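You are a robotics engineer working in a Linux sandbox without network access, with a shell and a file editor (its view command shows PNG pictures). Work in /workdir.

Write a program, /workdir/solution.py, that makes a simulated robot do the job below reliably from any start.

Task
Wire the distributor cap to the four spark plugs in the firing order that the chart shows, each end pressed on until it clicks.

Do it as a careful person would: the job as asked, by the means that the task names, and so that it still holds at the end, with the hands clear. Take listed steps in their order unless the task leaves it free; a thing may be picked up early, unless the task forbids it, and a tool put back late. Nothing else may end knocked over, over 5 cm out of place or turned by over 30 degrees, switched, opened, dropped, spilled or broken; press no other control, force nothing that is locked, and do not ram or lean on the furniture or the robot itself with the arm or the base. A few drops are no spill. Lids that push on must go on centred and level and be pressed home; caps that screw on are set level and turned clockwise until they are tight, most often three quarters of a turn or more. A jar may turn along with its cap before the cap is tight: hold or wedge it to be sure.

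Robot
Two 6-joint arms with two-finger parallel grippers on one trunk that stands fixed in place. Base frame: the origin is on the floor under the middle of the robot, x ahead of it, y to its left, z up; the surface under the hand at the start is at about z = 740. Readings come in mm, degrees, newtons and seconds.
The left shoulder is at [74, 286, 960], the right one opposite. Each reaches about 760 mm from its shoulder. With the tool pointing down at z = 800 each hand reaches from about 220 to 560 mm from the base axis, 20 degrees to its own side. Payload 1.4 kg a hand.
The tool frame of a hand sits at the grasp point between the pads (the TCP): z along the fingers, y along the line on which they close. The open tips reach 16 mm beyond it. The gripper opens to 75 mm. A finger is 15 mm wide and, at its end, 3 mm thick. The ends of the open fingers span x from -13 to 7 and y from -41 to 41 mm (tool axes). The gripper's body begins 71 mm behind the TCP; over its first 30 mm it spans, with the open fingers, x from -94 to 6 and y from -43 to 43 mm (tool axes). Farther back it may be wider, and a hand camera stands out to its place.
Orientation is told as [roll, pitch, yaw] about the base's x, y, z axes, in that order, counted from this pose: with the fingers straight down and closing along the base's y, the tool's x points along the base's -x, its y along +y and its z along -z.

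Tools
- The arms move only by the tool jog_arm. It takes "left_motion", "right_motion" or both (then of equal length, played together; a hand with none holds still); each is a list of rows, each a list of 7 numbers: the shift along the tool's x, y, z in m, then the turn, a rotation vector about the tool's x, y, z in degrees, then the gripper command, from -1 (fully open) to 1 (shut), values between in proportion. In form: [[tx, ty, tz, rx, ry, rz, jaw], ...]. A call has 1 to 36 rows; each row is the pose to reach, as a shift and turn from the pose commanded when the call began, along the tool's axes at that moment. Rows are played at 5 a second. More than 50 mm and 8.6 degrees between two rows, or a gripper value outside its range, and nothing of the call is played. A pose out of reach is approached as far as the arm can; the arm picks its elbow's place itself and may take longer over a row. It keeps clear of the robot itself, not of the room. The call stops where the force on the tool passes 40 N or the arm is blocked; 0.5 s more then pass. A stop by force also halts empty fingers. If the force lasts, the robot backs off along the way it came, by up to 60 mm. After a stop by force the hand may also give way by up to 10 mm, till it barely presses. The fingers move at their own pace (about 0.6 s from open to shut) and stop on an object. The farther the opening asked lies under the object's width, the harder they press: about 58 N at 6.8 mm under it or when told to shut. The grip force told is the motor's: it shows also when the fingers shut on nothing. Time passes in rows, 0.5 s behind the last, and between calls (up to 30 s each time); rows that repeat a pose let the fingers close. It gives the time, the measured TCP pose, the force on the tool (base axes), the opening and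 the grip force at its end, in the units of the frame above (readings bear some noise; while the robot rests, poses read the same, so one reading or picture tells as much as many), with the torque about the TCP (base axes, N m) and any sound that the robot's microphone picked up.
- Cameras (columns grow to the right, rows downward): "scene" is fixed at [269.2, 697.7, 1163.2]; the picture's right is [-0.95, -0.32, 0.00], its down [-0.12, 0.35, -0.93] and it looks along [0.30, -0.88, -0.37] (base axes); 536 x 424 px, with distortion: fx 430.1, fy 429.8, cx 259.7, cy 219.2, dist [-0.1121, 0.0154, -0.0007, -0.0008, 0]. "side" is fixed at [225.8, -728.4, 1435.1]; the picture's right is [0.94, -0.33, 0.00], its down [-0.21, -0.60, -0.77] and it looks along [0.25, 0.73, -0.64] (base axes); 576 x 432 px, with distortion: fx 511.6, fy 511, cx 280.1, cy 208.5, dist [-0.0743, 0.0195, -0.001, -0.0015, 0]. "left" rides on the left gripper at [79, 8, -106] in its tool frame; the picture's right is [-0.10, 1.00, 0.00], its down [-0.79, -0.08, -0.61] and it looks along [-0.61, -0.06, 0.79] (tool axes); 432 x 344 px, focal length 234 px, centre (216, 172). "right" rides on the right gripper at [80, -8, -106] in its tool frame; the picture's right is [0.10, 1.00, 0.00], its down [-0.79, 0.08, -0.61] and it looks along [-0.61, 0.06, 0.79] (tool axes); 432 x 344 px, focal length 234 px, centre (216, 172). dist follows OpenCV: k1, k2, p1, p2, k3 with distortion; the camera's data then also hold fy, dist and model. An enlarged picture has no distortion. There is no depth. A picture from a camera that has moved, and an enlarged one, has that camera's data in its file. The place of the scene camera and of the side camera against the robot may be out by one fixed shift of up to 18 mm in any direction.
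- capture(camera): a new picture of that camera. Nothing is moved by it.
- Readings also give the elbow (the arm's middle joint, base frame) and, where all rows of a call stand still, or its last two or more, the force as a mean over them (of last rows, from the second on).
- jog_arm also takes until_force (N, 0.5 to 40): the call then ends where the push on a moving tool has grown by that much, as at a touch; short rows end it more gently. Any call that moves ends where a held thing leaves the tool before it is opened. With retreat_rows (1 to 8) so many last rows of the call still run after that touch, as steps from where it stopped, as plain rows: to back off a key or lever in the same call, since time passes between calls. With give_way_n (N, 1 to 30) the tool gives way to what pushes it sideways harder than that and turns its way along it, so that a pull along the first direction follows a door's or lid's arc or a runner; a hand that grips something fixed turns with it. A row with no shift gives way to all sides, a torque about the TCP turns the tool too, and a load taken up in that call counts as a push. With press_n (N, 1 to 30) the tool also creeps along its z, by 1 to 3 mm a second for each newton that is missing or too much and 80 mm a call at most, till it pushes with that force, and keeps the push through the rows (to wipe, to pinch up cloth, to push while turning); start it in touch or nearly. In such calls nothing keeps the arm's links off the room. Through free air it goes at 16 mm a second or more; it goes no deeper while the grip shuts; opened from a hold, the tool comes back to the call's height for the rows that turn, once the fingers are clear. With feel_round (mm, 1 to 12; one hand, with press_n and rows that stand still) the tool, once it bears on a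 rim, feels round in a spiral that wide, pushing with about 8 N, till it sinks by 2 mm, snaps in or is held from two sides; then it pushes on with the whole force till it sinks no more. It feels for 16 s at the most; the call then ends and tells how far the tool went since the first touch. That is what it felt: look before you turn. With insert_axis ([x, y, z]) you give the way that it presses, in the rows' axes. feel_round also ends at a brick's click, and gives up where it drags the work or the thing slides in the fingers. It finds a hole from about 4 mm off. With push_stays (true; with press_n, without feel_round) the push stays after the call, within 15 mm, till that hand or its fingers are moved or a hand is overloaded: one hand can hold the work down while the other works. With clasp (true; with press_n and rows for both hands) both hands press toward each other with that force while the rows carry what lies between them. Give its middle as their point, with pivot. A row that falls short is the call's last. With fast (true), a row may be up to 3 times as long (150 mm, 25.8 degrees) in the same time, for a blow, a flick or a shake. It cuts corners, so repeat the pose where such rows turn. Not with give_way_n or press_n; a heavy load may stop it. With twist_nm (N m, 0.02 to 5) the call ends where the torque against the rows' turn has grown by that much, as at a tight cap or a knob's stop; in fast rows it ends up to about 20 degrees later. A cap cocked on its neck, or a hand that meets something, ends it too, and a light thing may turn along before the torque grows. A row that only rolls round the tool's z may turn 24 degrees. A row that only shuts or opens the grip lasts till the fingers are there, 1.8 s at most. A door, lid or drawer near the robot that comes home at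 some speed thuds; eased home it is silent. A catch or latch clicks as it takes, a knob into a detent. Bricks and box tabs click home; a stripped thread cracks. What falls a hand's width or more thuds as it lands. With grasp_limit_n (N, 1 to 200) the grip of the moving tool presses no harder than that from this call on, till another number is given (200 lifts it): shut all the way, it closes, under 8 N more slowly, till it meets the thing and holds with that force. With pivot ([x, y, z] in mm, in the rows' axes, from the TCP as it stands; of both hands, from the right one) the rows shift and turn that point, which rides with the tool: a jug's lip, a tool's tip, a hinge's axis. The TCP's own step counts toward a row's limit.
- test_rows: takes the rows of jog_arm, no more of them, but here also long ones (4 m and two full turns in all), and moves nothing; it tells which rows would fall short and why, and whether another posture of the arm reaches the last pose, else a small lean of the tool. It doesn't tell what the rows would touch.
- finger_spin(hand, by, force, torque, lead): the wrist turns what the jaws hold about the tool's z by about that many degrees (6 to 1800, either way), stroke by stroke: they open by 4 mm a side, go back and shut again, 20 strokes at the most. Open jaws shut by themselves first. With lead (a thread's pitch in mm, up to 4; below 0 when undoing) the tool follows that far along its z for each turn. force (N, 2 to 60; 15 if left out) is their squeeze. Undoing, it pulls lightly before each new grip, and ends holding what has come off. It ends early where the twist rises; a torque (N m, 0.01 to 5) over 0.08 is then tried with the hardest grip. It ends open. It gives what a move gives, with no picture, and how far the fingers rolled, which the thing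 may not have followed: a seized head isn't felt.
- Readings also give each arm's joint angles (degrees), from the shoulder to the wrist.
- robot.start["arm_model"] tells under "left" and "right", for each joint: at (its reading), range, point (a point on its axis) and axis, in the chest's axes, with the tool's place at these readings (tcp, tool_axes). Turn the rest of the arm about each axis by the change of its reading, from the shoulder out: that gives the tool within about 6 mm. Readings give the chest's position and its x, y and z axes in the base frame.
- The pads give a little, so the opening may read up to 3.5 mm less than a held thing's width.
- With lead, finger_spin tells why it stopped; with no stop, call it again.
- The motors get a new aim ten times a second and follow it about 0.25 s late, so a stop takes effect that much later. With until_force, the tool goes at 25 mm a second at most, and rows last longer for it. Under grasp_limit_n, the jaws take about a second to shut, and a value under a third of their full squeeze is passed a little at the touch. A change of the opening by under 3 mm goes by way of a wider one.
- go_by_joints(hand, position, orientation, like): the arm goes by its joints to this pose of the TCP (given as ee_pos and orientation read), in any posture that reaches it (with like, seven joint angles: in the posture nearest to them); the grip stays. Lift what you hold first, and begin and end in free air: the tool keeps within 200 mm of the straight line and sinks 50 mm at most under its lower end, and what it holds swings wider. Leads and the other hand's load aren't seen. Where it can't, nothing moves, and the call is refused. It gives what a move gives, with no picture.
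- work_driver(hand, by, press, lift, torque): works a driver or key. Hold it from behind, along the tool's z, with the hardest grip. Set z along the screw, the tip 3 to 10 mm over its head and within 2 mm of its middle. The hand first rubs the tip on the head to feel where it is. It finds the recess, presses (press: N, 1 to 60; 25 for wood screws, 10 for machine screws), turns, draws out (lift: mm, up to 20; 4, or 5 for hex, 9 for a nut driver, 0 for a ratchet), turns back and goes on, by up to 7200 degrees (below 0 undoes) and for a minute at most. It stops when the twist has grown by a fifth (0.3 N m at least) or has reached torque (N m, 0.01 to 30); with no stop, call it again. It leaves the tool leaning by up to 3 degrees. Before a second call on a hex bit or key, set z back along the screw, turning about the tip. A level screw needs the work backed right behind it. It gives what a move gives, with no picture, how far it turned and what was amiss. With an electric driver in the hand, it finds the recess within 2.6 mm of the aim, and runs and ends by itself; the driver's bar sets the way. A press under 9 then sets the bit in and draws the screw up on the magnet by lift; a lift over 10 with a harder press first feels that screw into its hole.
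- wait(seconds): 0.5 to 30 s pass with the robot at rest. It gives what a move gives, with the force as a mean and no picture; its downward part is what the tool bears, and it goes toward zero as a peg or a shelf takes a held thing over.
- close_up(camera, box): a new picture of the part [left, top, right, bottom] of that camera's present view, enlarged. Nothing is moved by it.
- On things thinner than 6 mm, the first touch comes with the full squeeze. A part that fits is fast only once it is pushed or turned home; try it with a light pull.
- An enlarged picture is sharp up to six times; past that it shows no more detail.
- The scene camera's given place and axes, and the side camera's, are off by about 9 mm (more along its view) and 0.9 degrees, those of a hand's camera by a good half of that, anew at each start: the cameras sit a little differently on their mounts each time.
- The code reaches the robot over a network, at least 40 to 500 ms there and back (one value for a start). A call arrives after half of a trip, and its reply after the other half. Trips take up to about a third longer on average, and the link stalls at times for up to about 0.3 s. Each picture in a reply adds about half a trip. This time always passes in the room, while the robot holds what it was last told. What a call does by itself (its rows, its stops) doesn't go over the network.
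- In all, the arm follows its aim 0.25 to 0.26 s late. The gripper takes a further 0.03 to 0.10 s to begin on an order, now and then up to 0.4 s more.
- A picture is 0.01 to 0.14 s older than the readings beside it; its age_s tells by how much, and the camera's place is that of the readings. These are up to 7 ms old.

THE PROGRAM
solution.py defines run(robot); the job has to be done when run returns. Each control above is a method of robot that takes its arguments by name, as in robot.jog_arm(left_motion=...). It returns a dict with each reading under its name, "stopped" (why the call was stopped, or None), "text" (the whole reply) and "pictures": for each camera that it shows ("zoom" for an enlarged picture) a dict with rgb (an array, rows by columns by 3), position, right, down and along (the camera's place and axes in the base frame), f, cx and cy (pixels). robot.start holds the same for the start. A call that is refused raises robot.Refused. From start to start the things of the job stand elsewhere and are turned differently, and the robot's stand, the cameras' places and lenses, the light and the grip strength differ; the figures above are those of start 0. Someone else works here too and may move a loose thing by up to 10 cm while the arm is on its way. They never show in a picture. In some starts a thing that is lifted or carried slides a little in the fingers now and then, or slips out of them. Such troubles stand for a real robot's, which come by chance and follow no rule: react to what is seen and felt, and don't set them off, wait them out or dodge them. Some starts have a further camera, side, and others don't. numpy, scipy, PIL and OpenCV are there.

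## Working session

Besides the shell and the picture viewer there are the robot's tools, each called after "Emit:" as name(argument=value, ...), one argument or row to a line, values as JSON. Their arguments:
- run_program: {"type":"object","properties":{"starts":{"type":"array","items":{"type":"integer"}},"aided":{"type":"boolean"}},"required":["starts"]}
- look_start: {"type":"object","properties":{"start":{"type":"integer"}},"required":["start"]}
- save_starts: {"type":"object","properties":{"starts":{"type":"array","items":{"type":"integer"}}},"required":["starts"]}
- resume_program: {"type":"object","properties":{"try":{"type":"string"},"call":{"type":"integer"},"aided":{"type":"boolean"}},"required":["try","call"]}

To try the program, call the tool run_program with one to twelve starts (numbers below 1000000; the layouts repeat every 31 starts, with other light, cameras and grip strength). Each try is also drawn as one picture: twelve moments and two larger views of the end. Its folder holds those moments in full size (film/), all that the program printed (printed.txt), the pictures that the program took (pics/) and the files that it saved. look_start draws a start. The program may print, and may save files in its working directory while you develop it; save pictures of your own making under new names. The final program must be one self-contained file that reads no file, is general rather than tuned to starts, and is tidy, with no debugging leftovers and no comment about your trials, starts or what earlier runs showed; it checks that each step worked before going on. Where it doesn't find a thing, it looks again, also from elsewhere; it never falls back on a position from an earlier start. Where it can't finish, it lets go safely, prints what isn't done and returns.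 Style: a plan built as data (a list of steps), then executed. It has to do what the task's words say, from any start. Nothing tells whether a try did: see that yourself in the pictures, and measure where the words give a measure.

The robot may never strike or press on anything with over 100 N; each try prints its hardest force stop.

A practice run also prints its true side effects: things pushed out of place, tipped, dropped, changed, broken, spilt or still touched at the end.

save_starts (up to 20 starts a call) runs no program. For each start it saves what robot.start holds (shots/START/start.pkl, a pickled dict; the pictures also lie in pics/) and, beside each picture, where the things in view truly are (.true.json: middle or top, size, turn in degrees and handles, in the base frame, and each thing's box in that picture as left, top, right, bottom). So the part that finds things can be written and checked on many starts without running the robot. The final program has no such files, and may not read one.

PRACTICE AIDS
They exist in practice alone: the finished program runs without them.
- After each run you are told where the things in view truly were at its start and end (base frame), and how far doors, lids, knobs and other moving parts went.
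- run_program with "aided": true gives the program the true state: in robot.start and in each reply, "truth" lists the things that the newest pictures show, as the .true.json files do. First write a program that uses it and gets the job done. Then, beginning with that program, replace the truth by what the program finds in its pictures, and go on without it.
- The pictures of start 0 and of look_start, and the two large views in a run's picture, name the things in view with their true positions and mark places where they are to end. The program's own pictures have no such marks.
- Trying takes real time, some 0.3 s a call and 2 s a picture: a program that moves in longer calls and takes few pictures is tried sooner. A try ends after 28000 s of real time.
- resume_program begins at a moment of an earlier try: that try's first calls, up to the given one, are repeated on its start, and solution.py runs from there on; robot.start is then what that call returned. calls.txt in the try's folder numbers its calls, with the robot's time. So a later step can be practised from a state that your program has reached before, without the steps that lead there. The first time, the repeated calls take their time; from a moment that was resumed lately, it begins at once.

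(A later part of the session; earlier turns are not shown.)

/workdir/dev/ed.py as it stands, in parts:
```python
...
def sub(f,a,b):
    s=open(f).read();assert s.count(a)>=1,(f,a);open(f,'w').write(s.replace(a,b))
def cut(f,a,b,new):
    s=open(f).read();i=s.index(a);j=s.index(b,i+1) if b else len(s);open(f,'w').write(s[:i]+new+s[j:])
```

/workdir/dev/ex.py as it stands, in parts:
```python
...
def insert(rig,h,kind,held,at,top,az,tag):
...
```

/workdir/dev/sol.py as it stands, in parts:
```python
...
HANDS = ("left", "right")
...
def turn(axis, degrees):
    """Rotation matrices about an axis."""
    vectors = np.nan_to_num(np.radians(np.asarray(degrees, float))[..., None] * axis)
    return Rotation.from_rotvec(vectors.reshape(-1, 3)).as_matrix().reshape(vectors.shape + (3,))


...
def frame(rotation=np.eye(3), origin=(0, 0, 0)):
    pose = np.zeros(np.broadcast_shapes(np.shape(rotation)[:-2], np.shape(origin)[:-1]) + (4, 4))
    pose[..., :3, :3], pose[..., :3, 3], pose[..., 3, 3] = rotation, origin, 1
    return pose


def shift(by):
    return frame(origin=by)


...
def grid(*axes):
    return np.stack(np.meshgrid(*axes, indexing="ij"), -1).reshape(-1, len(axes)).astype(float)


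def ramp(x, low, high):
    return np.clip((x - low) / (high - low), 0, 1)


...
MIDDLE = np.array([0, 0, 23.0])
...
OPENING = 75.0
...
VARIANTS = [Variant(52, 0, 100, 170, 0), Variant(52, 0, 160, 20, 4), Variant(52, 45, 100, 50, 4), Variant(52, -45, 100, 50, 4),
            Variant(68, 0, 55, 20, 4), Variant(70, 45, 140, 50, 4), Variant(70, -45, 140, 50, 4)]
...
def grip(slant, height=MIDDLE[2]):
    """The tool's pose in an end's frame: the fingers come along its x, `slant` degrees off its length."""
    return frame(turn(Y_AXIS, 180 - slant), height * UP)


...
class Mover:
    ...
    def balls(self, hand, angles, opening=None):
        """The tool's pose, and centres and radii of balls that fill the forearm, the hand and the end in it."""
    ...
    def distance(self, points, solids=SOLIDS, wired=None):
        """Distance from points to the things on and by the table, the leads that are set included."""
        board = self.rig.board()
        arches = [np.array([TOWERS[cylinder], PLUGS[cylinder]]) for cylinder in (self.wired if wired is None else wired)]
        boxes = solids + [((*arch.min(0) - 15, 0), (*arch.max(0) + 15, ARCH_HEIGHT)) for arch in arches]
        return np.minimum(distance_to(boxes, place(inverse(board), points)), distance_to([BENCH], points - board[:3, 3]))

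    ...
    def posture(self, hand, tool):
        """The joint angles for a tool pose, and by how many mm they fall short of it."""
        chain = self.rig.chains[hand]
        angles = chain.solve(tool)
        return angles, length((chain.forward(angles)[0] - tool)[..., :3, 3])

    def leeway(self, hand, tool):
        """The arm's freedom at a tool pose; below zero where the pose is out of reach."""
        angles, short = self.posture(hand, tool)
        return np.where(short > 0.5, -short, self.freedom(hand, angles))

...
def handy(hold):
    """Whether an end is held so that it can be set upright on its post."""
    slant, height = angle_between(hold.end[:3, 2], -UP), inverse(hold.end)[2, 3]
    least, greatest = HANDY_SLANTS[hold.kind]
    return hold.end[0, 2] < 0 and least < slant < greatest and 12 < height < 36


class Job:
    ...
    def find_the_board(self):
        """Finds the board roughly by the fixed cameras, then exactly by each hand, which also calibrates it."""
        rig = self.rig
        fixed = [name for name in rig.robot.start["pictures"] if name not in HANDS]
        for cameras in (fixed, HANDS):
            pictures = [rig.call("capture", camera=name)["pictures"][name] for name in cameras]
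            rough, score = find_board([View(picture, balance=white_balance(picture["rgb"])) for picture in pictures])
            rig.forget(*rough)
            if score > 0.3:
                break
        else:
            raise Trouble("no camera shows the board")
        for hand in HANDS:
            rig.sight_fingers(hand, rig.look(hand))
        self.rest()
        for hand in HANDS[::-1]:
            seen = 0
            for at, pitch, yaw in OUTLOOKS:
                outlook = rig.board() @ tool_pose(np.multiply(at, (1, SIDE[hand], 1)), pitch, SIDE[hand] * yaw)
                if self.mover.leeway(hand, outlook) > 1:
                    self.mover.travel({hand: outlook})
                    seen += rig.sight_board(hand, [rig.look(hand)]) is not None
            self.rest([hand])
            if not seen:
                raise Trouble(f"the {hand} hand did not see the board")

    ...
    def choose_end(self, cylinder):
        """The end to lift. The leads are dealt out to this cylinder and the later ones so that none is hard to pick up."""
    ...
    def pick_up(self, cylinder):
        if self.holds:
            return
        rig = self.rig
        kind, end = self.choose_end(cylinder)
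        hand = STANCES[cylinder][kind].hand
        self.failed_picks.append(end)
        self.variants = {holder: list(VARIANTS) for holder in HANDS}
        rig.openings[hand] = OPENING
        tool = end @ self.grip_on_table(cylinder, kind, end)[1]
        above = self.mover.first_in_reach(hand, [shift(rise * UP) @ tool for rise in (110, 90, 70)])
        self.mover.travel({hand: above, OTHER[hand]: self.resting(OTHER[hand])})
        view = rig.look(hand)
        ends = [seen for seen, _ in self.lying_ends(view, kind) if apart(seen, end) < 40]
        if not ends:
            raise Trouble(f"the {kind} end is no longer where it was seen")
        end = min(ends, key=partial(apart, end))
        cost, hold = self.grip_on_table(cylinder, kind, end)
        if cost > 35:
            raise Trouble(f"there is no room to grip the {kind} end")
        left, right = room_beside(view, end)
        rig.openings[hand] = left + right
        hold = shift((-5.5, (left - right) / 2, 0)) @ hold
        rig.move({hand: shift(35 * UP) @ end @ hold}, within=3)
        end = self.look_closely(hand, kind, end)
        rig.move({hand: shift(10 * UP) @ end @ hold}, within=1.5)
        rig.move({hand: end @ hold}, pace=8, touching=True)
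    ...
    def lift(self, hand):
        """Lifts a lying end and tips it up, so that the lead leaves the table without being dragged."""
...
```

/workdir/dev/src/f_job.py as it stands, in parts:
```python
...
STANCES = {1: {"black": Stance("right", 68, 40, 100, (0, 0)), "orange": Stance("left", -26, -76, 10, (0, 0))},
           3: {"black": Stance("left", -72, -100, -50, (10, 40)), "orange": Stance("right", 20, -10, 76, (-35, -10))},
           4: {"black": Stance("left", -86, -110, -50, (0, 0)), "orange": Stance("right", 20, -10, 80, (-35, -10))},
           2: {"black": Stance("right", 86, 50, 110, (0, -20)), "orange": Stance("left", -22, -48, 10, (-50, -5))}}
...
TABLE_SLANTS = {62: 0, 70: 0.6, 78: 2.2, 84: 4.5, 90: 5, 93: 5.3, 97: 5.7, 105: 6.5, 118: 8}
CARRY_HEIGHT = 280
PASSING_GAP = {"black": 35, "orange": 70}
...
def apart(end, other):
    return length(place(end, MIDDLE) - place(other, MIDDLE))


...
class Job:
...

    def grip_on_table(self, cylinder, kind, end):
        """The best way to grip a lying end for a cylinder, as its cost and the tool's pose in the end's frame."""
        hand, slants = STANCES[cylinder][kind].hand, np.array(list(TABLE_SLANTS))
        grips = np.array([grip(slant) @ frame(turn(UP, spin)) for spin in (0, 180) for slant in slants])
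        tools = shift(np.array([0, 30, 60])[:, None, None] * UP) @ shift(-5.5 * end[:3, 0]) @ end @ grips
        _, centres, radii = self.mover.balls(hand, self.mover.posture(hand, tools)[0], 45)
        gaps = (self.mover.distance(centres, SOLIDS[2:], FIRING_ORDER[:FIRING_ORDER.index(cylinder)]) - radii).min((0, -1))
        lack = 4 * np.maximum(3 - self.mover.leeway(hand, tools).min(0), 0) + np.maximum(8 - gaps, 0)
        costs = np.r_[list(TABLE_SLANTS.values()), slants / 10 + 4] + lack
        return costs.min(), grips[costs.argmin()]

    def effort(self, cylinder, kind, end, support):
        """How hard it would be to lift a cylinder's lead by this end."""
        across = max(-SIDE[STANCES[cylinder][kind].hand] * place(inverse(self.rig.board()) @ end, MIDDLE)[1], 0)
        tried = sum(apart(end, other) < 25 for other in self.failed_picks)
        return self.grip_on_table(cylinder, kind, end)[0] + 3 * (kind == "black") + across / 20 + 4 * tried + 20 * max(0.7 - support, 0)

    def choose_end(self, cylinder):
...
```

```bash
cd /workdir && cat dev/src/c_models.py; cat dev/harness.py; cat dev/build.py; cat solution.py
```

```text
# ---------------------------------------------------------------- the things of the job

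class Fingers:
    """The outline of the open fingers as their own hand's camera sees it."""

    colours = np.array(["grey"])
    line = np.array([[-43.5, 37.5, -43.6], [-26.0, 37.5, -16.3], [-11.4, 37.5, 5.6], [2.6, 37.5, 16.0],
                     [6.0, 40.2, 16.0], [9.0, 40.1, 5.0], [6.6, 44.1, -8.0], [9.4, 45.7, -22.0],
                     [8.5, 52.8, -36.0], [8.6, 58.5, -50.0]])

    def outline(self, view, pose, spacing=3):
        points, normals = [], []
        for side in (1, -1):
            line = self.line * [1, side, 1]
            pixels = view.project(place(pose, line))
            for a, b, u, v in zip(line, line[1:], pixels, pixels[1:]):
                count = max(1, int(length(v - u) / spacing))
                points.append(a + (np.arange(count)[:, None] + 0.5) / count * (b - a))
                normals.append(np.tile(side * unit(v - u) @ np.array([[0, -1], [1, 0]]), (count, 1)))
        points = np.concatenate(points)
        return points, np.concatenate(normals), np.repeat(self.colours, len(points))


# A lead end's frame has its origin at the open tip and z toward the cable. Profiles are (z, radius).
MIDDLE = np.array([0, 0, 23.0])
PIN = ("brass", [(0, 2.4), (2, 3.75), (12.75, 3.75)])
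CABLE = [("yellow", [(46, 3.5), (53, 3.5)]), ("-yellow", [(53, 3.5), (62, 3.5)])]
END_PARTS = {"black": [PIN, ("black", [(12.75, 8.35), (34.3, 8.35), (47, 4.85)]), *CABLE],
             "orange": [("orange dimmed", [(0, 8.8), (31.4, 8.8), (46, 4.75)]), *CABLE]}
# Between the fingers an end's flanks are hidden, and its top lies in their shadow.
HELD_PARTS = {
    "black": [PIN, ("black", [(12.75, 8.35), (13.5, 8.35)]), ("-black", [(13.5, 8.35), (34.3, 8.35), (39, 7.05)]),
              ("black", [(39, 7.05), (47, 4.85)]), *CABLE],
    "orange": [("orange dimmed", [(0, 8.8), (11, 8.8)]), ("-orange", [(11, 8.8), (31.4, 8.8), (36, 7.52)]),
               ("orange shaded", [(36, 7.52), (46, 4.75)]), *CABLE]}
ENDS, HELD_ENDS = ({kind: Shape([(colour, (0, 0), profile) for colour, profile in parts[kind]]) for kind in KINDS}
                   for parts in (END_PARTS, HELD_PARTS))
# Places (sideways, along) that are on an end, beside it and on its cable.
PROBES = {
    "black": (np.r_[grid((-5, 0, 5), (17, 23, 30)), grid((0,), (37, 42))],
              np.r_[grid((-13, 13), (17, 25, 33)), grid((-8, 8), (6,)), grid((-10, 10), (43,)), grid((0,), (53,))],
              grid((0,), (53, 60, 68))),
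    "orange": (np.r_[grid((-5.5, 0, 5.5), (4, 12, 20, 28)), grid((0,), (35, 41))],
               np.r_[grid((-13, 13), (4, 14, 24)), grid((-5, 0, 5), (-7,)), grid((-10, 10), (42,)), grid((0,), (53,))],
               grid((0,), (53, 60, 68)))}

# The board's frame has its origin on the table under the cap, x away from the plugs and y to the left.
# As the chart shows, the towers follow the firing order clockwise from the white collar.
FIRING_ORDER = (1, 3, 4, 2)
TOWERS = dict(zip(FIRING_ORDER, [(-23.0, -23.0), (-23.0, 23.0), (23.0, 23.0), (23.0, -23.0)]))
PLUGS = {number: (-135.2, 130.0 - 52 * number) for number in FIRING_ORDER}
POSTS = {"black": TOWERS, "orange": PLUGS}
POST_TOP = {"black": 130.6, "orange": 80.0}
SEATED_DEPTH = {"black": 12.4, "orange": 20.5}
BOARD_PARTS = (
    [("red", (0, 0), [(74.7, 42.65), (82, 42.65), (85, 40.2), (104, 39.4), (107.5, 36.1), (108.1, 35)]),
     ("white", TOWERS[1], [(110.3, 9.28), (118.1, 9.28)]),
     ("-other", (0, 0), [(34, 13), (50, 13), (60, 40), (74.7, 40)]),
     ("-other", (0, 0), [(108, 7), (118, 7)]),
     ("black", (81, -75), [(6, 25.3), (60.5, 25.3)])]
    + [("red", at, [(106.1, 8.15), (POST_TOP["black"], 7.2)]) for at in TOWERS.values()]
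    + [part for at in PLUGS.values() for part in (
        ("-other", at, [(24.2, 9.5), (39.6, 9)]),
        ("white", at, [(39.6, 5.76), (70, 4.96), (71.8, 4.4)]),
        ("metal", at, [(71.8, 2.55), (POST_TOP["orange"], 2.55)]))])
BOARD_BOXES = [("blue", (-174.8, -124.6, 0), (115, 124.6, 6)), ("-other", (-170, -106, 6), (-120, 106, 24.2)),
               ("-other", (-26, -26, 6), (26, 26, 34)), ("white", (-170.9, -103.7, 24.2), (-150.1, 103.7, 24.3))]
# What the hands keep clear of: table, plate, rail, plugs, cap, coil and chart.
SOLIDS = [((-400, -500, -500), (500, 500, -10)), ((-175, -125, 0), (115, 125, 6)), ((-171, -106, 0), (-120, 106, 25)),
          ((-141, -84, 0), (-129, 84, 80)), ((-38, -38, 0), (38, 38, 125)), ((55, -101, 0), (107, -10, 140)),
          ((130, -170, 0), (400, 260, 280))]
# The higher bench at the right, from the board's origin but in the base's axes.
BENCH = ((-500, -900, 90), (500, -362, 148))
ARCH_HEIGHT = 265


def post_top(cylinder, kind):
    return np.r_[POSTS[kind][cylinder], POST_TOP[kind]]


def board_shape(wired):
    """The board with the ends of these cylinders' leads on their posts."""
    return Shape(BOARD_PARTS + [
        ("-other", POSTS[kind][cylinder], [(z + POST_TOP[kind] - SEATED_DEPTH[kind], r) for z, r in profile])
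        for cylinder in wired for kind in KINDS for _, profile in END_PARTS[kind]], BOARD_BOXES)


def board_score(view, poses):
    """How well a view shows the board's colours at each of several poses."""
    ring = np.array([[-186, -137, 0], [127, -137, 0], [127, 137, 0], [-186, 137, 0], [-186, -137, 0]])
    probes = [("blue", grid(range(-110, 110, 20), range(-110, 111, 20), (6,)), 1.0),
              ("blue", np.concatenate([np.linspace(a, b, 14) for a, b in zip(ring, ring[1:])]), -1.0),
              ("white", np.linspace((-158, -95, 23), (-158, 95, 23), 12), 0.4),
              ("red", grid((-22, 0, 22), (-22, 0, 22), (92, 102)), 0.5)]
    return sum(weight * view.read(cv2.GaussianBlur(likeness(view.rgb, colour), (0, 0), 1.5),
                                  view.project(place(poses[:, None], points))).mean(1)
               for colour, points, weight in probes)


def find_board(views):
    """The board's rough x, y and yaw on the table, and how well the views bear it out."""
    best = np.array([500.0, -80, 0])
    for spans, gaps in (((200, 260, 32), (20, 20, 8)), ((20, 20, 8), (5, 5, 2))):
        trials = best + grid(*[range(-span, span + 1, gap) for span, gap in zip(spans, gaps)])
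        poses = frame(turn(UP, trials[:, 2]), trials * [1, 1, 0] + TABLE * UP)
        scores = sum(board_score(view, poses) for view in views) / len(views)
        best = trials[scores.argmax()]
    return best, scores.max()


def end_pose(middle, axis, facing=None):
    """The frame of an end; its x axis comes as near to `facing` as it can, by default to straight down."""
    facing = 0.01 * X_AXIS - UP if facing is None else facing
    across = unit(np.cross(axis, facing))
    axis = np.broadcast_to(axis, across.shape)
    return frame(np.stack([np.cross(across, axis), across, axis], -1), middle - MIDDLE[2] * axis)


def spot(view, kind, depths, axes):
    """Rough poses of what looks like ends of one kind in a view. `depths(rays)` and `axes` are what is tried."""
    boot = likeness(view.rgb, kind)
    cable = np.maximum(likeness(view.rgb, "yellow"), ramp(view.glare, 0.2, 0.5) * (1 - boot))
    near_cable = cv2.distanceTransform((cable < 0.5).astype(np.uint8), cv2.DIST_L2, 3) < 0.2 * view.focal[0]
    pixels = np.argwhere((cv2.erode(boot, np.ones((3, 3))) > 0.4) & near_cable)[:, ::-1]
    pixels = pixels[(pixels % int(1 + np.sqrt(len(pixels) / 2500)) == 0).all(1)]
    rays, cable = view.rays(pixels), cv2.dilate(cable, np.ones((3, 3)))
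    middles = (view.pose[:3, 3] + rays[:, None] * depths(rays)[..., None]).reshape(-1, 3)
    at, scores = view.project(middles), []
    for axis in axes:
        across = unit(np.cross(axis, middles - view.pose[:3, 3]))
        spans = np.stack([view.project(middles + across) - at, view.project(middles + axis) - at], 1)
        on, beside, behind = (view.read(image, at[:, None] + (probes - MIDDLE[1:]) @ spans).mean(1)
                              for image, probes in zip((boot, boot, cable), PROBES[kind]))
        scores.append(on ** 2 * (1 - beside) ** 2 * (0.2 + 0.8 * behind))
    scores, choice, found = np.max(scores, 0), np.argmax(scores, 0), []
    while len(scores) and scores.max() > 0.4:
        best = scores.argmax()
        found.append(end_pose(middles[best], axes[choice[best]]))
        for spot_at in view.project(place(found[-1], grid((0,), (0,), (8, 23, 38)))):
            scores[length(at - spot_at) < 15 * view.focal[0] / length(middles[best] - view.pose[:3, 3])] = 0
    return found


def spot_lying(view, kind):
    def depths(rays):
        return (TABLE + 9 - view.pose[2, 3]) / np.minimum(rays[:, 2:], -0.2)

    return spot(view, kind, depths, turn(UP, np.arange(0, 360, 10)) @ X_AXIS)


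def spot_hanging(view, kind, near):
    depth = place(inverse(view.pose), near)[2] * np.array([0.68, 0.78, 0.89, 1, 1.12, 1.26, 1.42])
    axes = np.concatenate([turn(view.pose[:3, 2], np.arange(-50, 51, 10)) @ turn(view.pose[:3, 0], lean) @ UP
                           for lean in (-25, 0, 25)])
    return spot(view, kind, lambda rays: depth, axes)


def doubt_of(end, view, across, depth, tilt):
    """The covariance of an end's pose, in its own axes, with more doubt along the line of sight."""
    sight = np.r_[unit(place(inverse(end), view.pose[:3, 3]) - MIDDLE), 0, 0, 0]
    return scatter_of(across, across, across, tilt, tilt, 0.01) + depth ** 2 * np.outer(sight, sight)


def locate(shape, view, guess, doubt):
    """Fits an end near a guess; returns its pose and the share of its outline that was seen."""
    size = view.focal[0] / length(place(guess, MIDDLE) - view.pose[:3, 3])
    for scatter in (doubt, doubt / 4):
        moved = stepping(guess, guess @ shift(MIDDLE))
        blur = np.clip(size * np.sqrt(np.linalg.eigvalsh(scatter[:3, :3])[1]), 4, 16)
        step = search(shape, moved, view, scatter, np.r_[np.geomspace(blur, 2, 7), 2])
        step, _, support = fit(shape, moved, [view], scatter, (4, 3, 2), step)
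        guess = moved(step)
    return guess, support


def measure(shapes, kind, view, guess, doubt):
    """Locates an end from close by.

    An orange end has the same outline whether it leans to the camera or away from it; its dark mouth tells which.
    """
    end, support = locate(shapes[kind], view, guess, doubt)
    tip, axis, sight = end[:3, 3], end[:3, 2], unit(view.pose[:3, 3] - end[:3, 3])
    probes = tip + grid((-3, 0, 3), (0, 4.5)) @ np.array([unit(np.cross(axis, sight)), axis])
    mouth, flank = view.colours(view.project(probes))[:, 0].reshape(3, 2).mean(0)
    if kind == "orange" and dot(sight, axis) > 0 and mouth < 0.85 * flank:
        axis = axis - 2 * sight * dot(sight, axis)
        return locate(shapes[kind], view, end_pose(tip + MIDDLE[2] * axis, axis, end[:3, 0]), doubt / 4)
    return end, support


def triangulate(eye, end, other_eye, other_end):
    """One pose from two fits of an end by different cameras, and by how much they disagree."""
    middle, other_middle = place(end, MIDDLE), place(other_end, MIDDLE)
    ray, other_ray = unit(middle - eye), unit(other_middle - other_eye)
    along = np.linalg.lstsq(np.c_[ray, -other_ray], other_middle - middle, rcond=None)[0]
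    miss = length(middle + along[0] * ray - other_middle - along[1] * other_ray) + length(along) / 3
    normals = unit(np.cross([ray, other_ray], [end[:3, 2], other_end[:3, 2]]))
    axis = np.linalg.solve(normals.T @ normals + 0.01 * np.eye(3), end[:3, 2] + other_end[:3, 2])
    return end_pose(middle + along[0] * ray, unit(axis)), miss


def room_beside(view, end):
    """How far to its left and right a finger can come down beside a lying end."""
    taken = np.max([likeness(view.rgb, colour) for colour in ("black", "orange", "yellow")], 0)
    offsets, found = np.arange(12, 46), []
    for side in (1, -1):
        probes = place(end, grid((2,), side * offsets, range(10, 40, 5)))
        blocked = view.read(taken, view.project(probes)).reshape(len(offsets), -1).mean(1) > 0.3
        found.append(np.clip((9 + np.r_[offsets[blocked], 60][0]) / 2 - 2, 10.5, 25))
    return found
import sys;sys.path.insert(0,'/workdir/dev')
from dbg import *
import traceback,os,shutil
SRC=open('/workdir/dev/sol.py').read()
G={'rob':None,'rig':None,'quiet':False,'n':0}
def n(): return len(G['rob'].log)-1
def live(): return len(G['rob'].log)>=len(G['rob'].old)-G.get('back',0)
def say(*a): note(f'[{n()}]',*a)
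def pic(tag,im):
    if live(): G['n']+=1;cv2.imwrite(f'd{n():03d}_{G["n"]:03d}_{tag}.jpg',im[:,:,::-1],[1,88])
def wrap(obj,name):
    def deco(f):
        old=getattr(obj,name)
        setattr(obj,name,lambda *a,**k:f(old,*a,**k))
    return deco
last={};CASES=[]
@wrap(Rig,'view')
def _(old,rig,hand,picture):
    v=old(rig,hand,picture);v.call=n();v.hand=hand;return v
@wrap(sol,'fit')
def _(old,*a,**k):
    r=old(*a,**k)
    if not(len(a[4])==7 and last['fit'][2]>r[2]):last['fit']=r
    return r
@wrap(sol,'minimise')
def _(old,cost,mean,*a,**k):
    t=time.process_time();r=old(cost,mean,*a,**k);say('  minimise',r.round(),'cost',round(float(cost(np.array(mean,float)[None])[0]),2),'->',round(float(cost(r[None])[0]),2),f'{time.process_time()-t:.1f}s');return r
def truth(kind=None):
    for _,_,r in G['rob'].log[::-1]:
        if 'truth' in r: return r['truth']
    return []
@wrap(sol,'locate')
def _(old,shape,view,guess,scatter,*a,**k):
    res=E,su=old(shape,view,guess,scatter,*a,**k);views=[view]
    who=sys._getframe(2).f_code.co_name
    if who=='<listcomp>':who=sys._getframe(3).f_code.co_name
    if who=='measure':who=sys._getframe(3).f_code.co_name
    if who=='near':who='look_closely'
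    if who!='lying_ends':
        rig=G['rig'];kind=next(k for k in KINDS if shape in(ENDS[k],HELD_ENDS[k]))
        CASES.append(dict(who=who,kind=kind,views=[(v.call,v.hand,v.pose.copy(),rig.balances[v.hand]) for v in views],guess=guess,found=E,support=su,tool=rig.tool(views[0].hand),board=rig.board()))
        say('  locate',who,round(su,2),'step',step_of(inverse(guess@shift(MIDDLE))@E@shift(MIDDLE)),'at',place(E,MIDDLE),'axis',E[:3,2].round(2).tolist())
        if live():pic(who,draw(views[-1],shape,E,1))
    return res
@wrap(Rig,'sight')
def _(old,rig,hand,views,shape,*a,**k):
    r=old(rig,hand,views,shape,*a,**k);say('  sight',hand,type(shape).__name__,r is not None,round(last['fit'][2],2),last['fit'][0])
    if live() and isinstance(shape,Shape):pic('board',draw(views[-1],shape,r if r is not None else rig.board(),1))
    return r
@wrap(Rig,'call')
def _(old,rig,name,**k):
    G['rig']=rig;r=old(rig,name,**k)
    m=re.search(r'out of reach.*?\(row (\d+): (.*?); short by ([\d.]+) mm',r.get('text',''))
    if m:say('  !! short',m.groups(),{a:len(b) for a,b in k.items()})
    if r.get('stopped') or r.get('heard'):say('  !!',r.get('stopped'),'| heard',r.get('heard'),'| w',r.get('left_width'),r.get('right_width'))
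    return r
def true_off(cyl,kind):
    rig=G['rig'];p=place(rig.board(),post_top(cyl,kind))
    T=[t for t in truth() if t['name'].startswith(kind)]
    if not T:return None
    t=min(T,key=lambda t:length(np.array(t['centre'])-p-10*UP));return t['centre'],t['tilt']
@wrap(Job,'line_up')
def _(old,job,cyl,kind,*a,**k):
    try: return old(job,cyl,kind,*a,**k)
    finally:
        h=STANCES[cyl][kind][0];H=job.holds[h].end
        say('  held',place(H,MIDDLE),'slant',round(angle_between(H[:3,2],-UP)),'tip',job.tip(cyl,kind),'true',true_off(cyl,kind),'bearing',job.bearings[kind])
@wrap(sol,'find_board')
def _(old,views):
    r=old(views);say('  rough',r[0],round(r[1],2));return r
@wrap(Mover,'force_for')
def _(old,m,hand,tool,push):
    r=old(m,hand,tool,push)
    if r[0].ndim==1:say('  force',r[0],round(float(r[1])))
    return r
@wrap(Job,'tip')
def _(old,job,cyl,kind):
    r=old(job,cyl,kind)
    if sys._getframe(2).f_code.co_name!='_':say('  tip',r)
    return r
@wrap(Job,'choose_end')
def _(old,job,cyl):
    r=old(job,cyl);h=STANCES[cyl][r[0]].hand;say('  chose',h,r[0],place(inverse(job.rig.board())@r[1],MIDDLE),'heading',round(heading(r[1][:3,2])),'cost',round(job.grip_on_table(cyl,*r)[0],1));return r
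@wrap(Job,'lying_ends')
def _(old,job,view,kind):
    r=old(job,view,kind);say('  ends',kind,[(place(inverse(job.rig.board())@e,MIDDLE).round().tolist(),round(float(s),2)) for e,s in r]);return r
@wrap(sol,'room_beside')
def _(old,view,end):
    r=old(view,end);say('  room',np.array(r));return r
@wrap(sol,'triangulate')
def _(old,*a):
    r=old(*a);say('  tri',place(r[0],MIDDLE),r[0][:3,2].round(2).tolist(),'tilt',round(angle_between(r[0][:3,2],UP)),'miss',round(r[1],1));return r
@wrap(Job,'find_hanging_end')
def _(old,job,holder):
    m,a=hanging_end(job.rig.tool(holder),job.holds[holder]);say('  expect',m,a.round(2).tolist(),'true',[(t['name'][0],t['centre'],t['tilt']) for t in truth() if 'end' in t['name'] and t['centre'][2]>900])
    r=old(job,holder);say('  found',place(r,MIDDLE),r[:3,2].round(2).tolist());return r
@wrap(Job,'press')
def _(old,job,cyl,kind):
    r=old(job,cyl,kind);say('  SEATED',kind,job.tip(cyl,kind))
    if (cyl,kind) in G.get('fail',[]):G['fail'].remove((cyl,kind));raise Trouble('forced')
    return r
@wrap(Job,'shut_on')
def _(old,job,hand,kind,end,*a):
    say('  shut',hand,kind,'middle in tool',place(inverse(job.rig.tool(hand))@end,MIDDLE))
    try: return old(job,hand,kind,end,*a)
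    finally: say('  width',job.rig.width(hand),'slant',hand in job.holds and round(angle_between(job.holds[hand].end[:3,2],-UP)))
def step_wrap(name):
    @wrap(Job,name)
    def _(old,job,*a):
        if sys._getframe(2).f_code.co_name not in('execute','run'): return old(job,*a)
        say('==',name,a,'t',job.rig.reading['time'])
        try: r=old(job,*a)
        except Trouble as e:
            say('TROUBLE',name,a,e)
            raise
        if name=='find_the_board':say('  board',job.rig.state[:4])
        if name in G.get('snap',()) and live() and G['rob']._r is not None:
            P=G['rob']._r.start['pictures'];c='side' if 'side' in P else 'scene'
            pic('after_'+name,G['rob']._r.capture(camera=c)['pictures'][c]['rgb'])
        return r
for s in {p[0] for p in make_plan()}|{'recover','give_up'}:step_wrap(s)
def main(robot,run=None,upto=0,snap=(),fail=()):
    G['fail']=list(fail)
    rob=G['rob']=Tap(robot,run,upto);G['snap']=snap
    open('sol_used.txt','w').write(SRC)
    try: sol.run(rob)
    except StopIteration: pass
    except Exception: note(traceback.format_exc());print(traceback.format_exc()[-900:])
    finally:
        say('END t',G['rig'].reading['time']);rob.dump();pickle.dump(CASES,open('cases.pkl','wb'))
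import glob
s='\n\n'.join(open(f).read().rstrip('\n')+'\n' for f in sorted(glob.glob('/workdir/dev/src/*.py')))
open('/workdir/dev/sol.py','w').write(s)
import sys; sys.path.insert(0,'/workdir/dev')
import harness
def run(robot): harness.main(robot,snap=('let_go',))
```

```bash
cd /workdir && cat dev/t32.py; echo ------; cat dev/t34.py; echo -----; cat dev/t31.py; echo ----; cat dev/ed.py; echo; cat dev/fake.py
```

```text
import sys;sys.path.insert(0,'/workdir/dev')
from t31 import *
for s in range(31):
    job=job_for(s);b=B[s];job.rig.forget(min((451.5,501.5,551.5),key=lambda x:abs(x-b[0])),-65 if b[1]>-110 else -165,0);L=leads(s);out=[]
    for c in FIRING_ORDER:
        job.survey=lambda p:[(k,l[k],1) for l in L for k in KINDS]
        k,e=job.choose_end(c);cost,g=job.grip_on_table(c,k,e)
        out.append(f"{c}:{STANCES[c][k].hand[0]}{k[0]} {place(inverse(job.rig.board())@e,MIDDLE)[:2].round().astype(int).tolist()} s{angle_between(g[:3,2],-UP):.0f}{'' if g[1,1]>0 else 'R'} c{cost:.0f}".ljust(30))
        L=[l for l in L if l[k] is not e];job.wired.append(c)
    print(f'{s:2}',*out)
------
import sys;sys.path.insert(0,'/workdir/dev')
from t31 import *
G=grid((62,70,78,84,90,97,105,112,120),(0,180),(-30,-15,0,15,30),(18,23,32))
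grips=np.array([shift((-5.5,0,h))@frame(turn(X_AXIS,-y))@grip(s,0)@frame(turn(UP,sp)) for s,sp,y,h in G])
for s,i in ((22,2),(29,2),(23,1),(30,1),(30,2),(8,1),(12,2),(13,1),(24,1),(25,2),(28,2),(17,2),(16,2)):
    job=job_for(s);b=B[s];job.rig.forget(min((451.5,501.5,551.5),key=lambda x:abs(x-b[0])),-65 if b[1]>-110 else -165,0);L=leads(s)
    for c in (1,3):
      for k in KINDS:
        hand=STANCES[c][k].hand;end=L[i][k]
        tools = shift(np.array([0, 30, 60])[:, None, None] * UP) @ end @ grips
        _, centres, radii = job.mover.balls(hand, job.mover.posture(hand, tools)[0], 45)
        gaps = (job.mover.distance(centres, SOLIDS[2:],[1] if c==3 else []) - radii).min((0, -1));lee=job.mover.leeway(hand, tools).min(0)
        m=np.minimum(gaps,lee+3);o=f'{s} c{c} {hand[0]}{k[0]} {place(inverse(job.rig.board())@end,MIDDLE)[:2].round()}'
        if m.max()<0:continue
        for sel in ((G[:,2]==0)&(G[:,3]==23),G[:,2]==0,abs(G[:,2])<=15,G[:,2]<99):
            j=np.where(sel,m,-999).argmax();o+=f' | {G[j].astype(int).tolist()} {m[j]:.0f}'
        print(o)
-----
import sys;sys.path.insert(0,'/workdir/dev')
from dbg import *
import json,glob,itertools
B=pickle.load(open('dev/boards.pkl','rb'))
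def leads(s):
    found={}
    for f in glob.glob(f'shots/{s}/pics/*.true.json'):
        for t in json.load(open(f))['things']:
            if 'end' in t['name']:found[tuple(t['centre'])]=t
    bl=[t for t in found.values() if t['name'][0]=='b'];og=[t for t in found.values() if t['name'][0]=='o']
    out=[]
    for b in bl:
        o=min(og,key=lambda o:length(np.array(o['centre'])-b['centre']-47*np.array([np.cos(np.radians(b['yaw'])),np.sin(np.radians(b['yaw'])),0])))
        out.append(dict(black=truth_end(b),orange=truth_end(o)))
    return sorted(out,key=lambda l:-l['black'][1,3])
def job_for(s):
    d=pickle.load(open(f'/workdir/shots/{s}/start.pkl','rb'))
    class R: start=d
    job=Job(R());b=B[s];job.rig.forget(b[0],b[1],b[-1] if len(b)==3 else b[3]);return job
if __name__=='__main__':
  print(B[22])
  for s in range(31):
    job=job_for(s);L=leads(s);M=np.zeros((len(L),4,2))
    for j,c in enumerate(FIRING_ORDER):
        job.wired[:]=FIRING_ORDER[:j]
        for i,l in enumerate(L):
            M[i,j]=[job.effort(c,k,l[k],1) for k in KINDS]
    m=M.min(-1)
    if len(L)<4:print(s,'only',len(L));continue
    best=min(itertools.permutations(range(4)),key=lambda p:sum(m[i,j]**2 for j,i in enumerate(p)))
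    print(s,'best',best,np.array([m[i,j] for j,i in enumerate(best)]),'worst lead',m.min(1).round(1).tolist())
    if max(m[i,j] for j,i in enumerate(best))>9 or s in(22,29,23):
        for i,l in enumerate(L):print('    ',place(inverse(job.rig.board())@l['black'],MIDDLE)[:2].round(),round(heading(l['black'][:3,2])),M[i].round().astype(int).tolist())
----
A,B,C,D,P,F=['/workdir/dev/src/'+n+'.py' for n in('a_head','b_vision','c_models','d_robot','e_plan','f_job')]
H='/workdir/dev/harness.py'
def sub(f,a,b):
    s=open(f).read();assert s.count(a)>=1,(f,a);open(f,'w').write(s.replace(a,b))
def cut(f,a,b,new):
    s=open(f).read();i=s.index(a);j=s.index(b,i+1) if b else len(s);open(f,'w').write(s[:i]+new+s[j:])

# dry run on a fake robot that moves exactly and shows the start pictures
import sys;sys.path.insert(0,'/workdir/dev')
from dbg import *
d=pickle.load(open('/workdir/shots/0/start.pkl','rb'))
V=False
class R:
    Refused=KeyError;start=d
    def __init__(s):s.r=dict(d)
    def wait(s,**k):return s.r
    def jog_arm(s,**k):
        r=dict(s.r)
        for h in HANDS:
            if h+'_motion' in k:
                rows=np.array(k[h+'_motion']);assert len(rows)<=36
                P=[np.eye(4)]+[nudge(x[:6]*([1000]*3+[1]*3)) for x in rows]
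                st=np.array([step_of(inverse(a)@b) for a,b in zip(P,P[1:])]);assert length(st[:,:3]).max()<50 and length(st[:,3:]).max()<8.6,st
                ro,pi,ya=r[h+'_orientation'];T=tool_pose(r[h+'_ee_pos'],pi,ya,ro)@P[-1]
                r[h+'_ee_pos']=T[:3,3].tolist();r[h+'_orientation']=Rotation.from_matrix(T[:3,:3]@np.diag([-1.,1,-1])).as_euler('xyz',degrees=True).tolist()
                r[h+'_width']=max(16,(1-rows[-1,6])*37.5)
        if V:print('   rows',len(rows),[(np.round(r[h+'_ee_pos']).tolist(),np.round(r[h+'_orientation']).tolist()) for h in HANDS])
        r['stopped']=None;r['text']='';r['heard']='snap';s.r=r;return r
om=sol.minimise
def mm(cost,mean,*a,**k):
    t=time.time();r=om(cost,mean,*a,**k)
    if len(r)==7 or V:print('  min',r.round(),round(cost(r[None])[0],2),round(time.time()-t,1))
    return r
sol.minimise=mm
Job.look_closely=lambda s,h,k,e:e
Job.find_hanging_end=lambda s,h:end_pose(*hanging_end(s.rig.tool(h),s.holds[h]))
if __name__=='__main__':
 for wired,cyl,h,kind in (([],1,'left','orange'),([],1,'right','black'),([1],3,'right','orange'),([1,3],4,'left','black'),([1,3,4],2,'right','black'),([1,3,4],2,'left','orange')):
  for bx,by in ((554,-61),(440,-60),(495,-180)):
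    print(wired,h,kind,bx,by)
    job=Job(R());rig=job.rig;rig.forget(bx,by,0);job.rest();job.wired+=wired
    end=end_pose(np.array([max(bx-250,250),by+SIDE[h]*220,749.]),turn(UP,10)@X_AXIS);c,g=job.grip_on_table(cyl,kind,end);print('  grip',c)
    job.mover.travel({h:shift(110*UP)@end@g});rig.move({h:end@g});job.shut_on(h,kind,end,np.cross(end[:3,2],UP)*(1 if kind=="black" else -1));job.lift(h)
    job.variants={x:list(VARIANTS) for x in HANDS}
    if '-v' in sys.argv:
        job.variants[h].pop(0)
        try:
            while len(job.variants[h]):v=job.next_variant(h);print('   ',v);job.present(h,v);job.retire(OTHER[h])
        except Trouble as e:print(e);continue
        job.variants[h]=list(VARIANTS)
    job.share(cyl);job.carry(cyl);print('  ',job.bearings,{x:job.mover.leeway(x,np.array(w)) for x,w in job.ways.items()},[job.mover.force_for(STANCES[cyl][k].hand,job.over_post(cyl,k,-SEATED_DEPTH[k]),19) for k in KINDS])
    if by!=-180:
        for k in KINDS:rig.move({STANCES[cyl][k].hand:job.over_post(cyl,k,-6)});job.press(cyl,k)
        job.let_go(cyl)
    else: job.give_up()
```

```bash
cd /workdir && export OMP_NUM_THREADS=1 && cp -r dev/src dev/src_024 && cat > /tmp/e.py <<'EOF'
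import sys;sys.path.insert(0,'/workdir/dev')
from ed import *
cut(F,'    def grip_on_table','    def effort','''    def grip_on_table(self, cylinder, kind, end):
        """The best way to grip a lying end for a cylinder, as its cost and the tool's pose in the end's frame."""
        hand, (slants, spins, skews, heights) = STANCES[cylinder][kind].hand, TABLE_GRIPS.T
        grips = frame(turn(X_AXIS, skews), heights[:, None] * UP) @ grip(slants, 0) @ frame(turn(UP, spins))
        tools = shift(np.array([0, 30, 60])[:, None, None] * UP) @ shift(-5.5 * end[:3, 0]) @ end @ grips
        _, centres, radii = self.mover.balls(hand, self.mover.posture(hand, tools)[0], 45)
        gaps = (self.mover.distance(centres, SOLIDS[2:], FIRING_ORDER[:FIRING_ORDER.index(cylinder)]) - radii).min((0, -1))
        lack = 4 * np.maximum(3 - self.mover.leeway(hand, tools).min(0), 0) + np.maximum(12 + 6 * self.tries(end) - gaps, 0)
        costs = np.where(spins, slants / 10 + 4, np.interp(slants, *zip(*TABLE_SLANTS.items())))
        costs += 0.15 * np.abs(skews) + np.abs(heights - MIDDLE[2]) / 3 + lack
        return costs.min(), grips[costs.argmin()]

    def tries(self, end):
        """How often picking this end up has failed."""
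        return sum(apart(end, other) < 25 for other in self.failed_picks)

''')
sub(F,'''        tried = sum(apart(end, other) < 25 for other in self.failed_picks)
        return self.grip_on_table(cylinder, kind, end)[0] + 3 * (kind == "black") + across / 20 + 4 * tried + 20 * max(0.7 - support, 0)''',
'''        doubt = 4 * self.tries(end) + 20 * max(0.7 - support, 0)
        return self.grip_on_table(cylinder, kind, end)[0] + 3 * (kind == "black") + across / 20 + doubt''')
sub(F,'''CARRY_HEIGHT = 280''','''# The grips that are weighed: slant, spin about the fingers, skew about the vertical and height on the end.
TABLE_GRIPS = grid(list(TABLE_SLANTS), (0, 180), (-20, -10, 0, 10, 20), (19, 23, 31))
CARRY_HEIGHT = 280''')
EOF
python3 /tmp/e.py && grep -n "failed_picks" dev/src/f_job.py
```

```text
58:        self.failed_picks = []      # ends that could not be picked up
130:        return sum(apart(end, other) < 25 for other in self.failed_picks)
162:        self.failed_picks.append(end)
184:        self.failed_picks.pop()
479:            self.failed_picks.append(down @ held)
```

```bash
cd /workdir && export OMP_NUM_THREADS=1 && cat > /tmp/e.py <<'EOF'
import sys;sys.path.insert(0,'/workdir/dev')
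from ed import *
sub(F,'''np.maximum(12 + 6 * self.tries(end) - gaps, 0)
''','''np.maximum(12 - gaps, 0)
''')
sub(F,'''        costs += 0.15 * np.abs(skews) + np.abs(heights - MIDDLE[2]) / 3 + lack
''','''        costs += 0.15 * np.abs(skews) + np.abs(heights - MIDDLE[2]) / 3 + lack + 6 * min(self.tries(end), 2) * ramp(gaps, 30, 10)
''')
sub(F,'''        rig = self.rig
        kind, end = self.choose_end(cylinder)
        hand = STANCES[cylinder][kind].hand
        self.failed_picks.append(end)
        self.variants = {holder: list(VARIANTS) for holder in HANDS}
        rig.openings[hand] = OPENING
''','''        kind, end = self.choose_end(cylinder)
        self.variants = {holder: list(VARIANTS) for holder in HANDS}
        try:
            self.take_lying_end(cylinder, kind, end)
        except Trouble:
            self.failed_picks.append(end)
            raise
        self.lift(STANCES[cylinder][kind].hand)

    def take_lying_end(self, cylinder, kind, end):
        rig, hand = self.rig, STANCES[cylinder][kind].hand
        rig.openings[hand] = OPENING
''')
sub(F,'''        self.failed_picks.pop()
        self.lift(hand)
''','')
sub(F,"if cost > 35:","if cost > 45:")
sub(F,"12 < height < 36","12 < height < 30")
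EOF
python3 /tmp/e.py && python3 dev/build.py && sed -i 's/s{angle_between(g\[:3,2\],-UP):.0f}/s{angle_between(g[:3,2],-UP):.0f} h{g[2,3]:.0f} k{np.degrees(np.arcsin(g[2,1])):.0f}/; s/ljust(30)/ljust(38)/' dev/t32.py && time python3 dev/t32.py; grep -h "held" runs/024_*/notes.txt 2>/dev/null | head -5; ls
```

```text
 0 1:lo [-226, 235] s62 h23 k0 c0         3:ro [-222, -184] s62 h23 k0 c0        4:lb [-262, 164] s62 h23 k0 c0         2:rb [-61, -285] s78 h19 k0 c4        
 1 1:lo [-60, 250] s70 h19 k0 c2          3:ro [-233, -184] s62 h23 k0 c0        4:lb [-250, 152] s62 h23 k0 c0         2:rb [-144, -245] s70 h23 k0 c1       
 2 1:lo [-120, 153] s78 h23 k0 c2         3:ro [-224, -297] s62 h23 k0 c0        4:ro [-238, -139] s70 h23 k0 c1        2:lo [-108, 240] s70 h23 k-10 c2      
 3 1:lo [-226, 221] s62 h23 k0 c0         3:ro [-234, -213] s62 h23 k0 c0        4:lb [-48, 230] s70 h23 k0 c1          2:rb [-222, -274] s62 h23 k0 c0       
 4 1:lo [-122, 280] s70 h23 k0 c1         3:ro [-128, -215] s70 h23 k0 c1        4:lb [-194, 211] s70 h23 k0 c1         2:rb [-212, -278] s62 h23 k0 c0       
 5 1:lo [-122, 157] s78 h23 k0 c2         3:ro [-244, -130] s70 h23 k0 c1        4:lb [-252, 302] s62 h23 k0 c0         2:rb [-176, -251] s62 h23 k-10 c2     
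 6 1:lo [-248, 148] s78 h23 k0 c2         3:ro [-75, -202] s70 h23 k0 c1         4:ro [-220, -317] s62 h23 k0 c0        2:lo [-36, 282] s70 h23 k-10 c2       
 7 1:lo [-118, 184] s62 h23 k0 c0         3:ro [-119, -202] s62 h23 k0 c0        4:ro [-118, -305] s62 h23 k0 c0        2:lo [-222, 261] s62 h23 k0 c0        
 8 1:lo [-232, 102] s105 h23 k0 c6        3:ro [-188, -235] s62 h23 k0 c0        4:ro [-92, -217] s78 h23 k0 c2         2:lo [-174, 286] s70 h23 k0 c1        
 9 1:lo [-66, 159] s70 h23 k0 c1          3:ro [-92, -215] s62 h23 k0 c0         4:ro [-135, -292] s62 h23 k0 c0        2:lo [-196, 274] s62 h23 k0 c0        
10 1:lo [-143, 173] s62 h23 k0 c0         3:ro [-106, -298] s78 h23 k0 c3        4:ro [-252, -104] s70 h23 k0 c1        2:lo [-98, 284] s78 h23 k0 c2         
11 1:lo [-140, 174] s62 h23 k0 c0         3:ro [-104, -283] s64 h23 k-20 c3      4:ro [-198, -207] s62 h23 k0 c0        2:lo [-256, 237] s62 h23 k-10 c2      
12 1:rb [-76, -276] s78 h23 k0 c2         3:ro [-226, -109] s105 h23 k0 c6       4:lb [-236, 160] s62 h23 k0 c0         2:lo [-218, 240] s62 h23 k0 c0        
13 1:lo [-220, 124] s97 h23 k0 c6         3:ro [-80, -297] s70 h23 k0 c1         4:ro [-220, -212] s62 h23 k0 c0        2:lo [-134, 283] s62 h23 k0 c0        
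14 1:lo [-150, 159] s70 h23 k0 c1         3:ro [-160, -203] s62 h23 k0 c0        4:lb [-232, 179] s62 h23 k0 c0         2:rb [-40, -270] s70 h23 k0 c1        
15 1:lo [-202, 279] s62 h23 k0 c0         3:ro [-242, -151] s70 h23 k10 c2       4:lb [-97, 219] s62 h23 k0 c0          2:rb [-172, -275] s64 h23 k-20 c3     
16 1:lo [-178, 176] s70 h23 k-10 c2       3:ro [-230, -121] s70 h23 k0 c1        4:ro [-78, -277] s70 h23 k0 c1         2:lo [-262, 168] s62 h23 k-10 c2      
17 1:lo [-158, 263] s62 h23 k0 c0         3:ro [-180, -307] s64 h23 k-20 c3      4:ro [-212, -139] s90 h23 k-10 c6      2:lo [-48, 186] s90 h23 k0 c5         
18 1:lo [-222, 187] s62 h23 k0 c0         3:ro [-222, -204] s62 h23 k0 c0        4:ro [-218, -304] s62 h23 k0 c0        2:lo [-38, 174] s93 h23 k0 c5         
19 1:lo [-85, 269] s78 h23 k0 c2          3:ro [-256, -151] s62 h23 k0 c0        4:ro [-248, -296] s62 h23 k-10 c2      2:lo [-36, 189] s90 h23 k0 c5         
20 1:lo [-66, 278] s70 h23 k0 c1          3:ro [-91, -278] s70 h23 k0 c1         4:lb [-212, 190] s62 h23 k0 c0         2:rb [-190, -261] s62 h23 k0 c0       
21 1:lo [-258, 200] s62 h23 k0 c0         3:ro [-184, -261] s62 h23 k0 c0        4:ro [-62, -217] s78 h23 k0 c2         2:lo [-150, 174] s70 h23 k0 c1        
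22 1:lo [-226, -80] s84 h23 k10R c14      3:ro [-180, -299] s62 h23 k0 c0        4:lb [-153, 320] s62 h23 k0 c0         2:lo [-202, 150] s62 h23 k0 c0        
23 1:lo [-148, 249] s62 h23 k0 c0         3:ro [-254, -194] s62 h23 k0 c0        4:lb [-214, 139] s71 h19 k-20 c5       2:rb [-86, -262] s70 h23 k0 c1        
24 1:lo [-234, 114] s90 h23 k0 c5         3:ro [-224, -226] s62 h23 k0 c0        4:ro [-34, -289] s84 h23 k0 c4         2:lo [-195, 259] s62 h23 k0 c0        
25 1:lo [-234, 163] s78 h19 k0 c4         3:ro [-216, -139] s97 h23 k0 c6        4:ro [-113, -265] s62 h23 k0 c0        2:lo [-97, 293] s70 h23 k0 c1         
26 1:lo [-234, 154] s70 h23 k-10 c2       3:ro [-134, -280] s70 h23 k0 c1        4:ro [-90, -233] s78 h23 k0 c2         2:lo [-100, 167] s70 h23 k-10 c2      
27 1:lo [-222, 134] s70 h23 k0 c1         3:ro [-154, -204] s70 h23 k0 c1        4:ro [-242, -260] s62 h23 k0 c0        2:lo [-132, 151] s71 h23 k-20 c4      
28 1:lo [-124, 245] s70 h19 k0 c2         3:ro [-225, -134] s97 h23 k0 c6        4:ro [-178, -254] s62 h23 k0 c0        2:lo [-183, 155] s62 h23 k0 c0        
29 1:lo [-230, 133] s71 h23 k-20 c4       3:ro [-175, -267] s62 h23 k0 c0        4:ro [-224, -127] s71 h23 k20 c4       2:lo [-214, 257] s62 h23 k0 c0        
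30 1:lo [-240, 59] s105 h23 k0 c6         3:ro [-260, -70] s90 h23 k0 c5         4:ro [-176, -281] s62 h23 k0 c0        2:lo [-132, 274] s70 h23 k0 c1        
[103]   held [0.  0.1 5.9] slant 82 tip [ 4.4  3.5 28.7] true ([478.0, -82.0, 924.0], 1) bearing 68
[105]   held [-4.8  0.2 -0.9] slant 75 tip [ 2.7 -0.2 29. ] true ([368.0, 12.0, 872.0], 4) bearing -32
[108]   held [-0.   0.1  6. ] slant 82 tip [ 1.6 -1.4  5.8] true ([480.0, -88.0, 901.0], 1) bearing 68
[112]   held [-4.8  0.3 -0.9] slant 76 tip [0.6 2.1 5.3] true ([368.0, 14.0, 849.0], 2) bearing -32
[155]   held [-0.1 -0.1 -0.1] slant 73 tip [ 1.7  2.5 24.1] true ([481.0, -40.0, 918.0], 0) bearing -72
dev
pics
runs
shots
solution.py
start0
view
real	2m8.372s
user	1m59.144s
sys	0m6.243s
```

```bash
cd /workdir && export OMP_NUM_THREADS=1 && time python3 dev/fake.py 2>&1 | cut -c1-170 | grep -v "^   {" | tail -70
```

```text
[] right black 440 -60
  grip 0.0
  min [-192.  -74.  280.   53.   68. -128.   69.] 0.28 0.7
  min [-192.  -74.  280.   53.   68. -128.   69.] 0.28 0.7
  min [-192.  -74.  279.   53.   69. -127.   69.] 0.28 0.5
[] right black 495 -180
  grip 0.0
  min [-194.   21.  268.   54.   80. -130.   69.] 0.21 0.7
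  min [-194.   21.  268.   54.   80. -130.   69.] 0.21 0.6
  min [-194.   21.  268.   54.   80. -130.   69.] 0.21 0.5
[1] right orange 554 -61
  grip 0.0
  min [-219.  -12.  293.   48.   47.  -80.   73.] 0.14 0.8
  min [-219.  -12.  293.   48.   47.  -80.   73.] 0.14 0.8
  min [-217.  -13.  292.   48.   47.  -79.   73.] 0.13 0.5
[1] right orange 440 -60
  grip 0.0
  min [-193.   88.  289.   45.   23.  -85.   72.] 0.26 0.7
  min [-193.   88.  289.   45.   23.  -85.   72.] 0.26 0.8
  min [-193.   88.  288.   45.   23.  -83.   72.] 0.26 0.6
[1] right orange 495 -180
  grip 0.0
  min [-193.   79.  292.   50.   35.  -78.   73.] 0.08 0.7
  min [-193.   79.  292.   50.   35.  -78.   73.] 0.08 0.8
  min [-192.   79.  293.   50.   36.  -79.   73.] 0.08 0.5
[1, 3] left black 554 -61
  grip 0.0
  min [-197.  269.  275.   52.  -56.   79.   68.] 0.1 0.8
  min [-197.  269.  275.   52.  -56.   79.   68.] 0.1 0.8
  min [-197.  269.  275.   52.  -56.   79.   68.] 0.1 0.6
[1, 3] left black 440 -60
  grip 0.0
  min [-195.  328.  282.   50.  -24.   76.   67.] 0.16 0.7
  min [-195.  328.  282.   50.  -24.   76.   67.] 0.16 0.7
  min [-196.  330.  282.   50.  -23.   76.   68.] 0.15 0.5
[1, 3] left black 495 -180
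  grip 0.0
  min [-194.  301.  281.   53.  -39.   78.   68.] 0.12 0.7
  min [-194.  301.  281.   53.  -39.   78.   68.] 0.12 0.7
  min [-194.  301.  281.   53.  -39.   78.   68.] 0.12 0.5
[1, 3, 4] right black 554 -61
  grip 0.0
  min [-222.   97.  253.   48.   77. -135.   68.] 0.43 0.7
  min [-222.   97.  253.   48.   77. -135.   68.] 0.43 0.7
  min [-220.   98.  249.   48.   77. -135.   69.] 0.41 0.5
[1, 3, 4] right black 440 -60
  grip 0.0
  min [-206.  138.  250.   51.   53. -129.   68.] 0.44 0.7
  min [-206.  138.  250.   51.   53. -129.   68.] 0.44 0.7
  min [-207.  138.  249.   51.   52. -128.   69.] 0.43 0.5
[1, 3, 4] right black 495 -180
  grip 0.0
  min [-196.  108.  271.   53.   70. -130.   69.] 0.28 0.7
  min [-196.  108.  271.   53.   70. -130.   69.] 0.28 0.7
  min [-196.  108.  271.   53.   70. -129.   69.] 0.27 0.6
[1, 3, 4] left orange 554 -61
  grip 0.0
  min [-196.  307.  256.   53.  -82.  128.   75.] 0.09 0.7
  min [-196.  307.  256.   53.  -82.  128.   75.] 0.09 0.7
  min [-197.  307.  257.   53.  -82.  129.   75.] 0.09 0.5
[1, 3, 4] left orange 440 -60
  grip 0.0
  min [-179.  397.  255.   51.  -57.  117.   77.] 0.24 0.7
  min [-179.  397.  255.   51.  -57.  117.   77.] 0.24 0.7
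  min [-182.  395.  254.   52.  -58.  120.   77.] 0.21 0.6
[1, 3, 4] left orange 495 -180
  grip 0.0
  min [-199.  344.  274.   53.  -73.  128.   74.] 0.08 0.7
  min [-199.  344.  274.   53.  -73.  128.   74.] 0.08 0.6
  min [-198.  344.  274.   53.  -74.  129.   75.] 0.08 0.5
real	1m30.640s
user	1m27.517s
sys	0m2.491s
```

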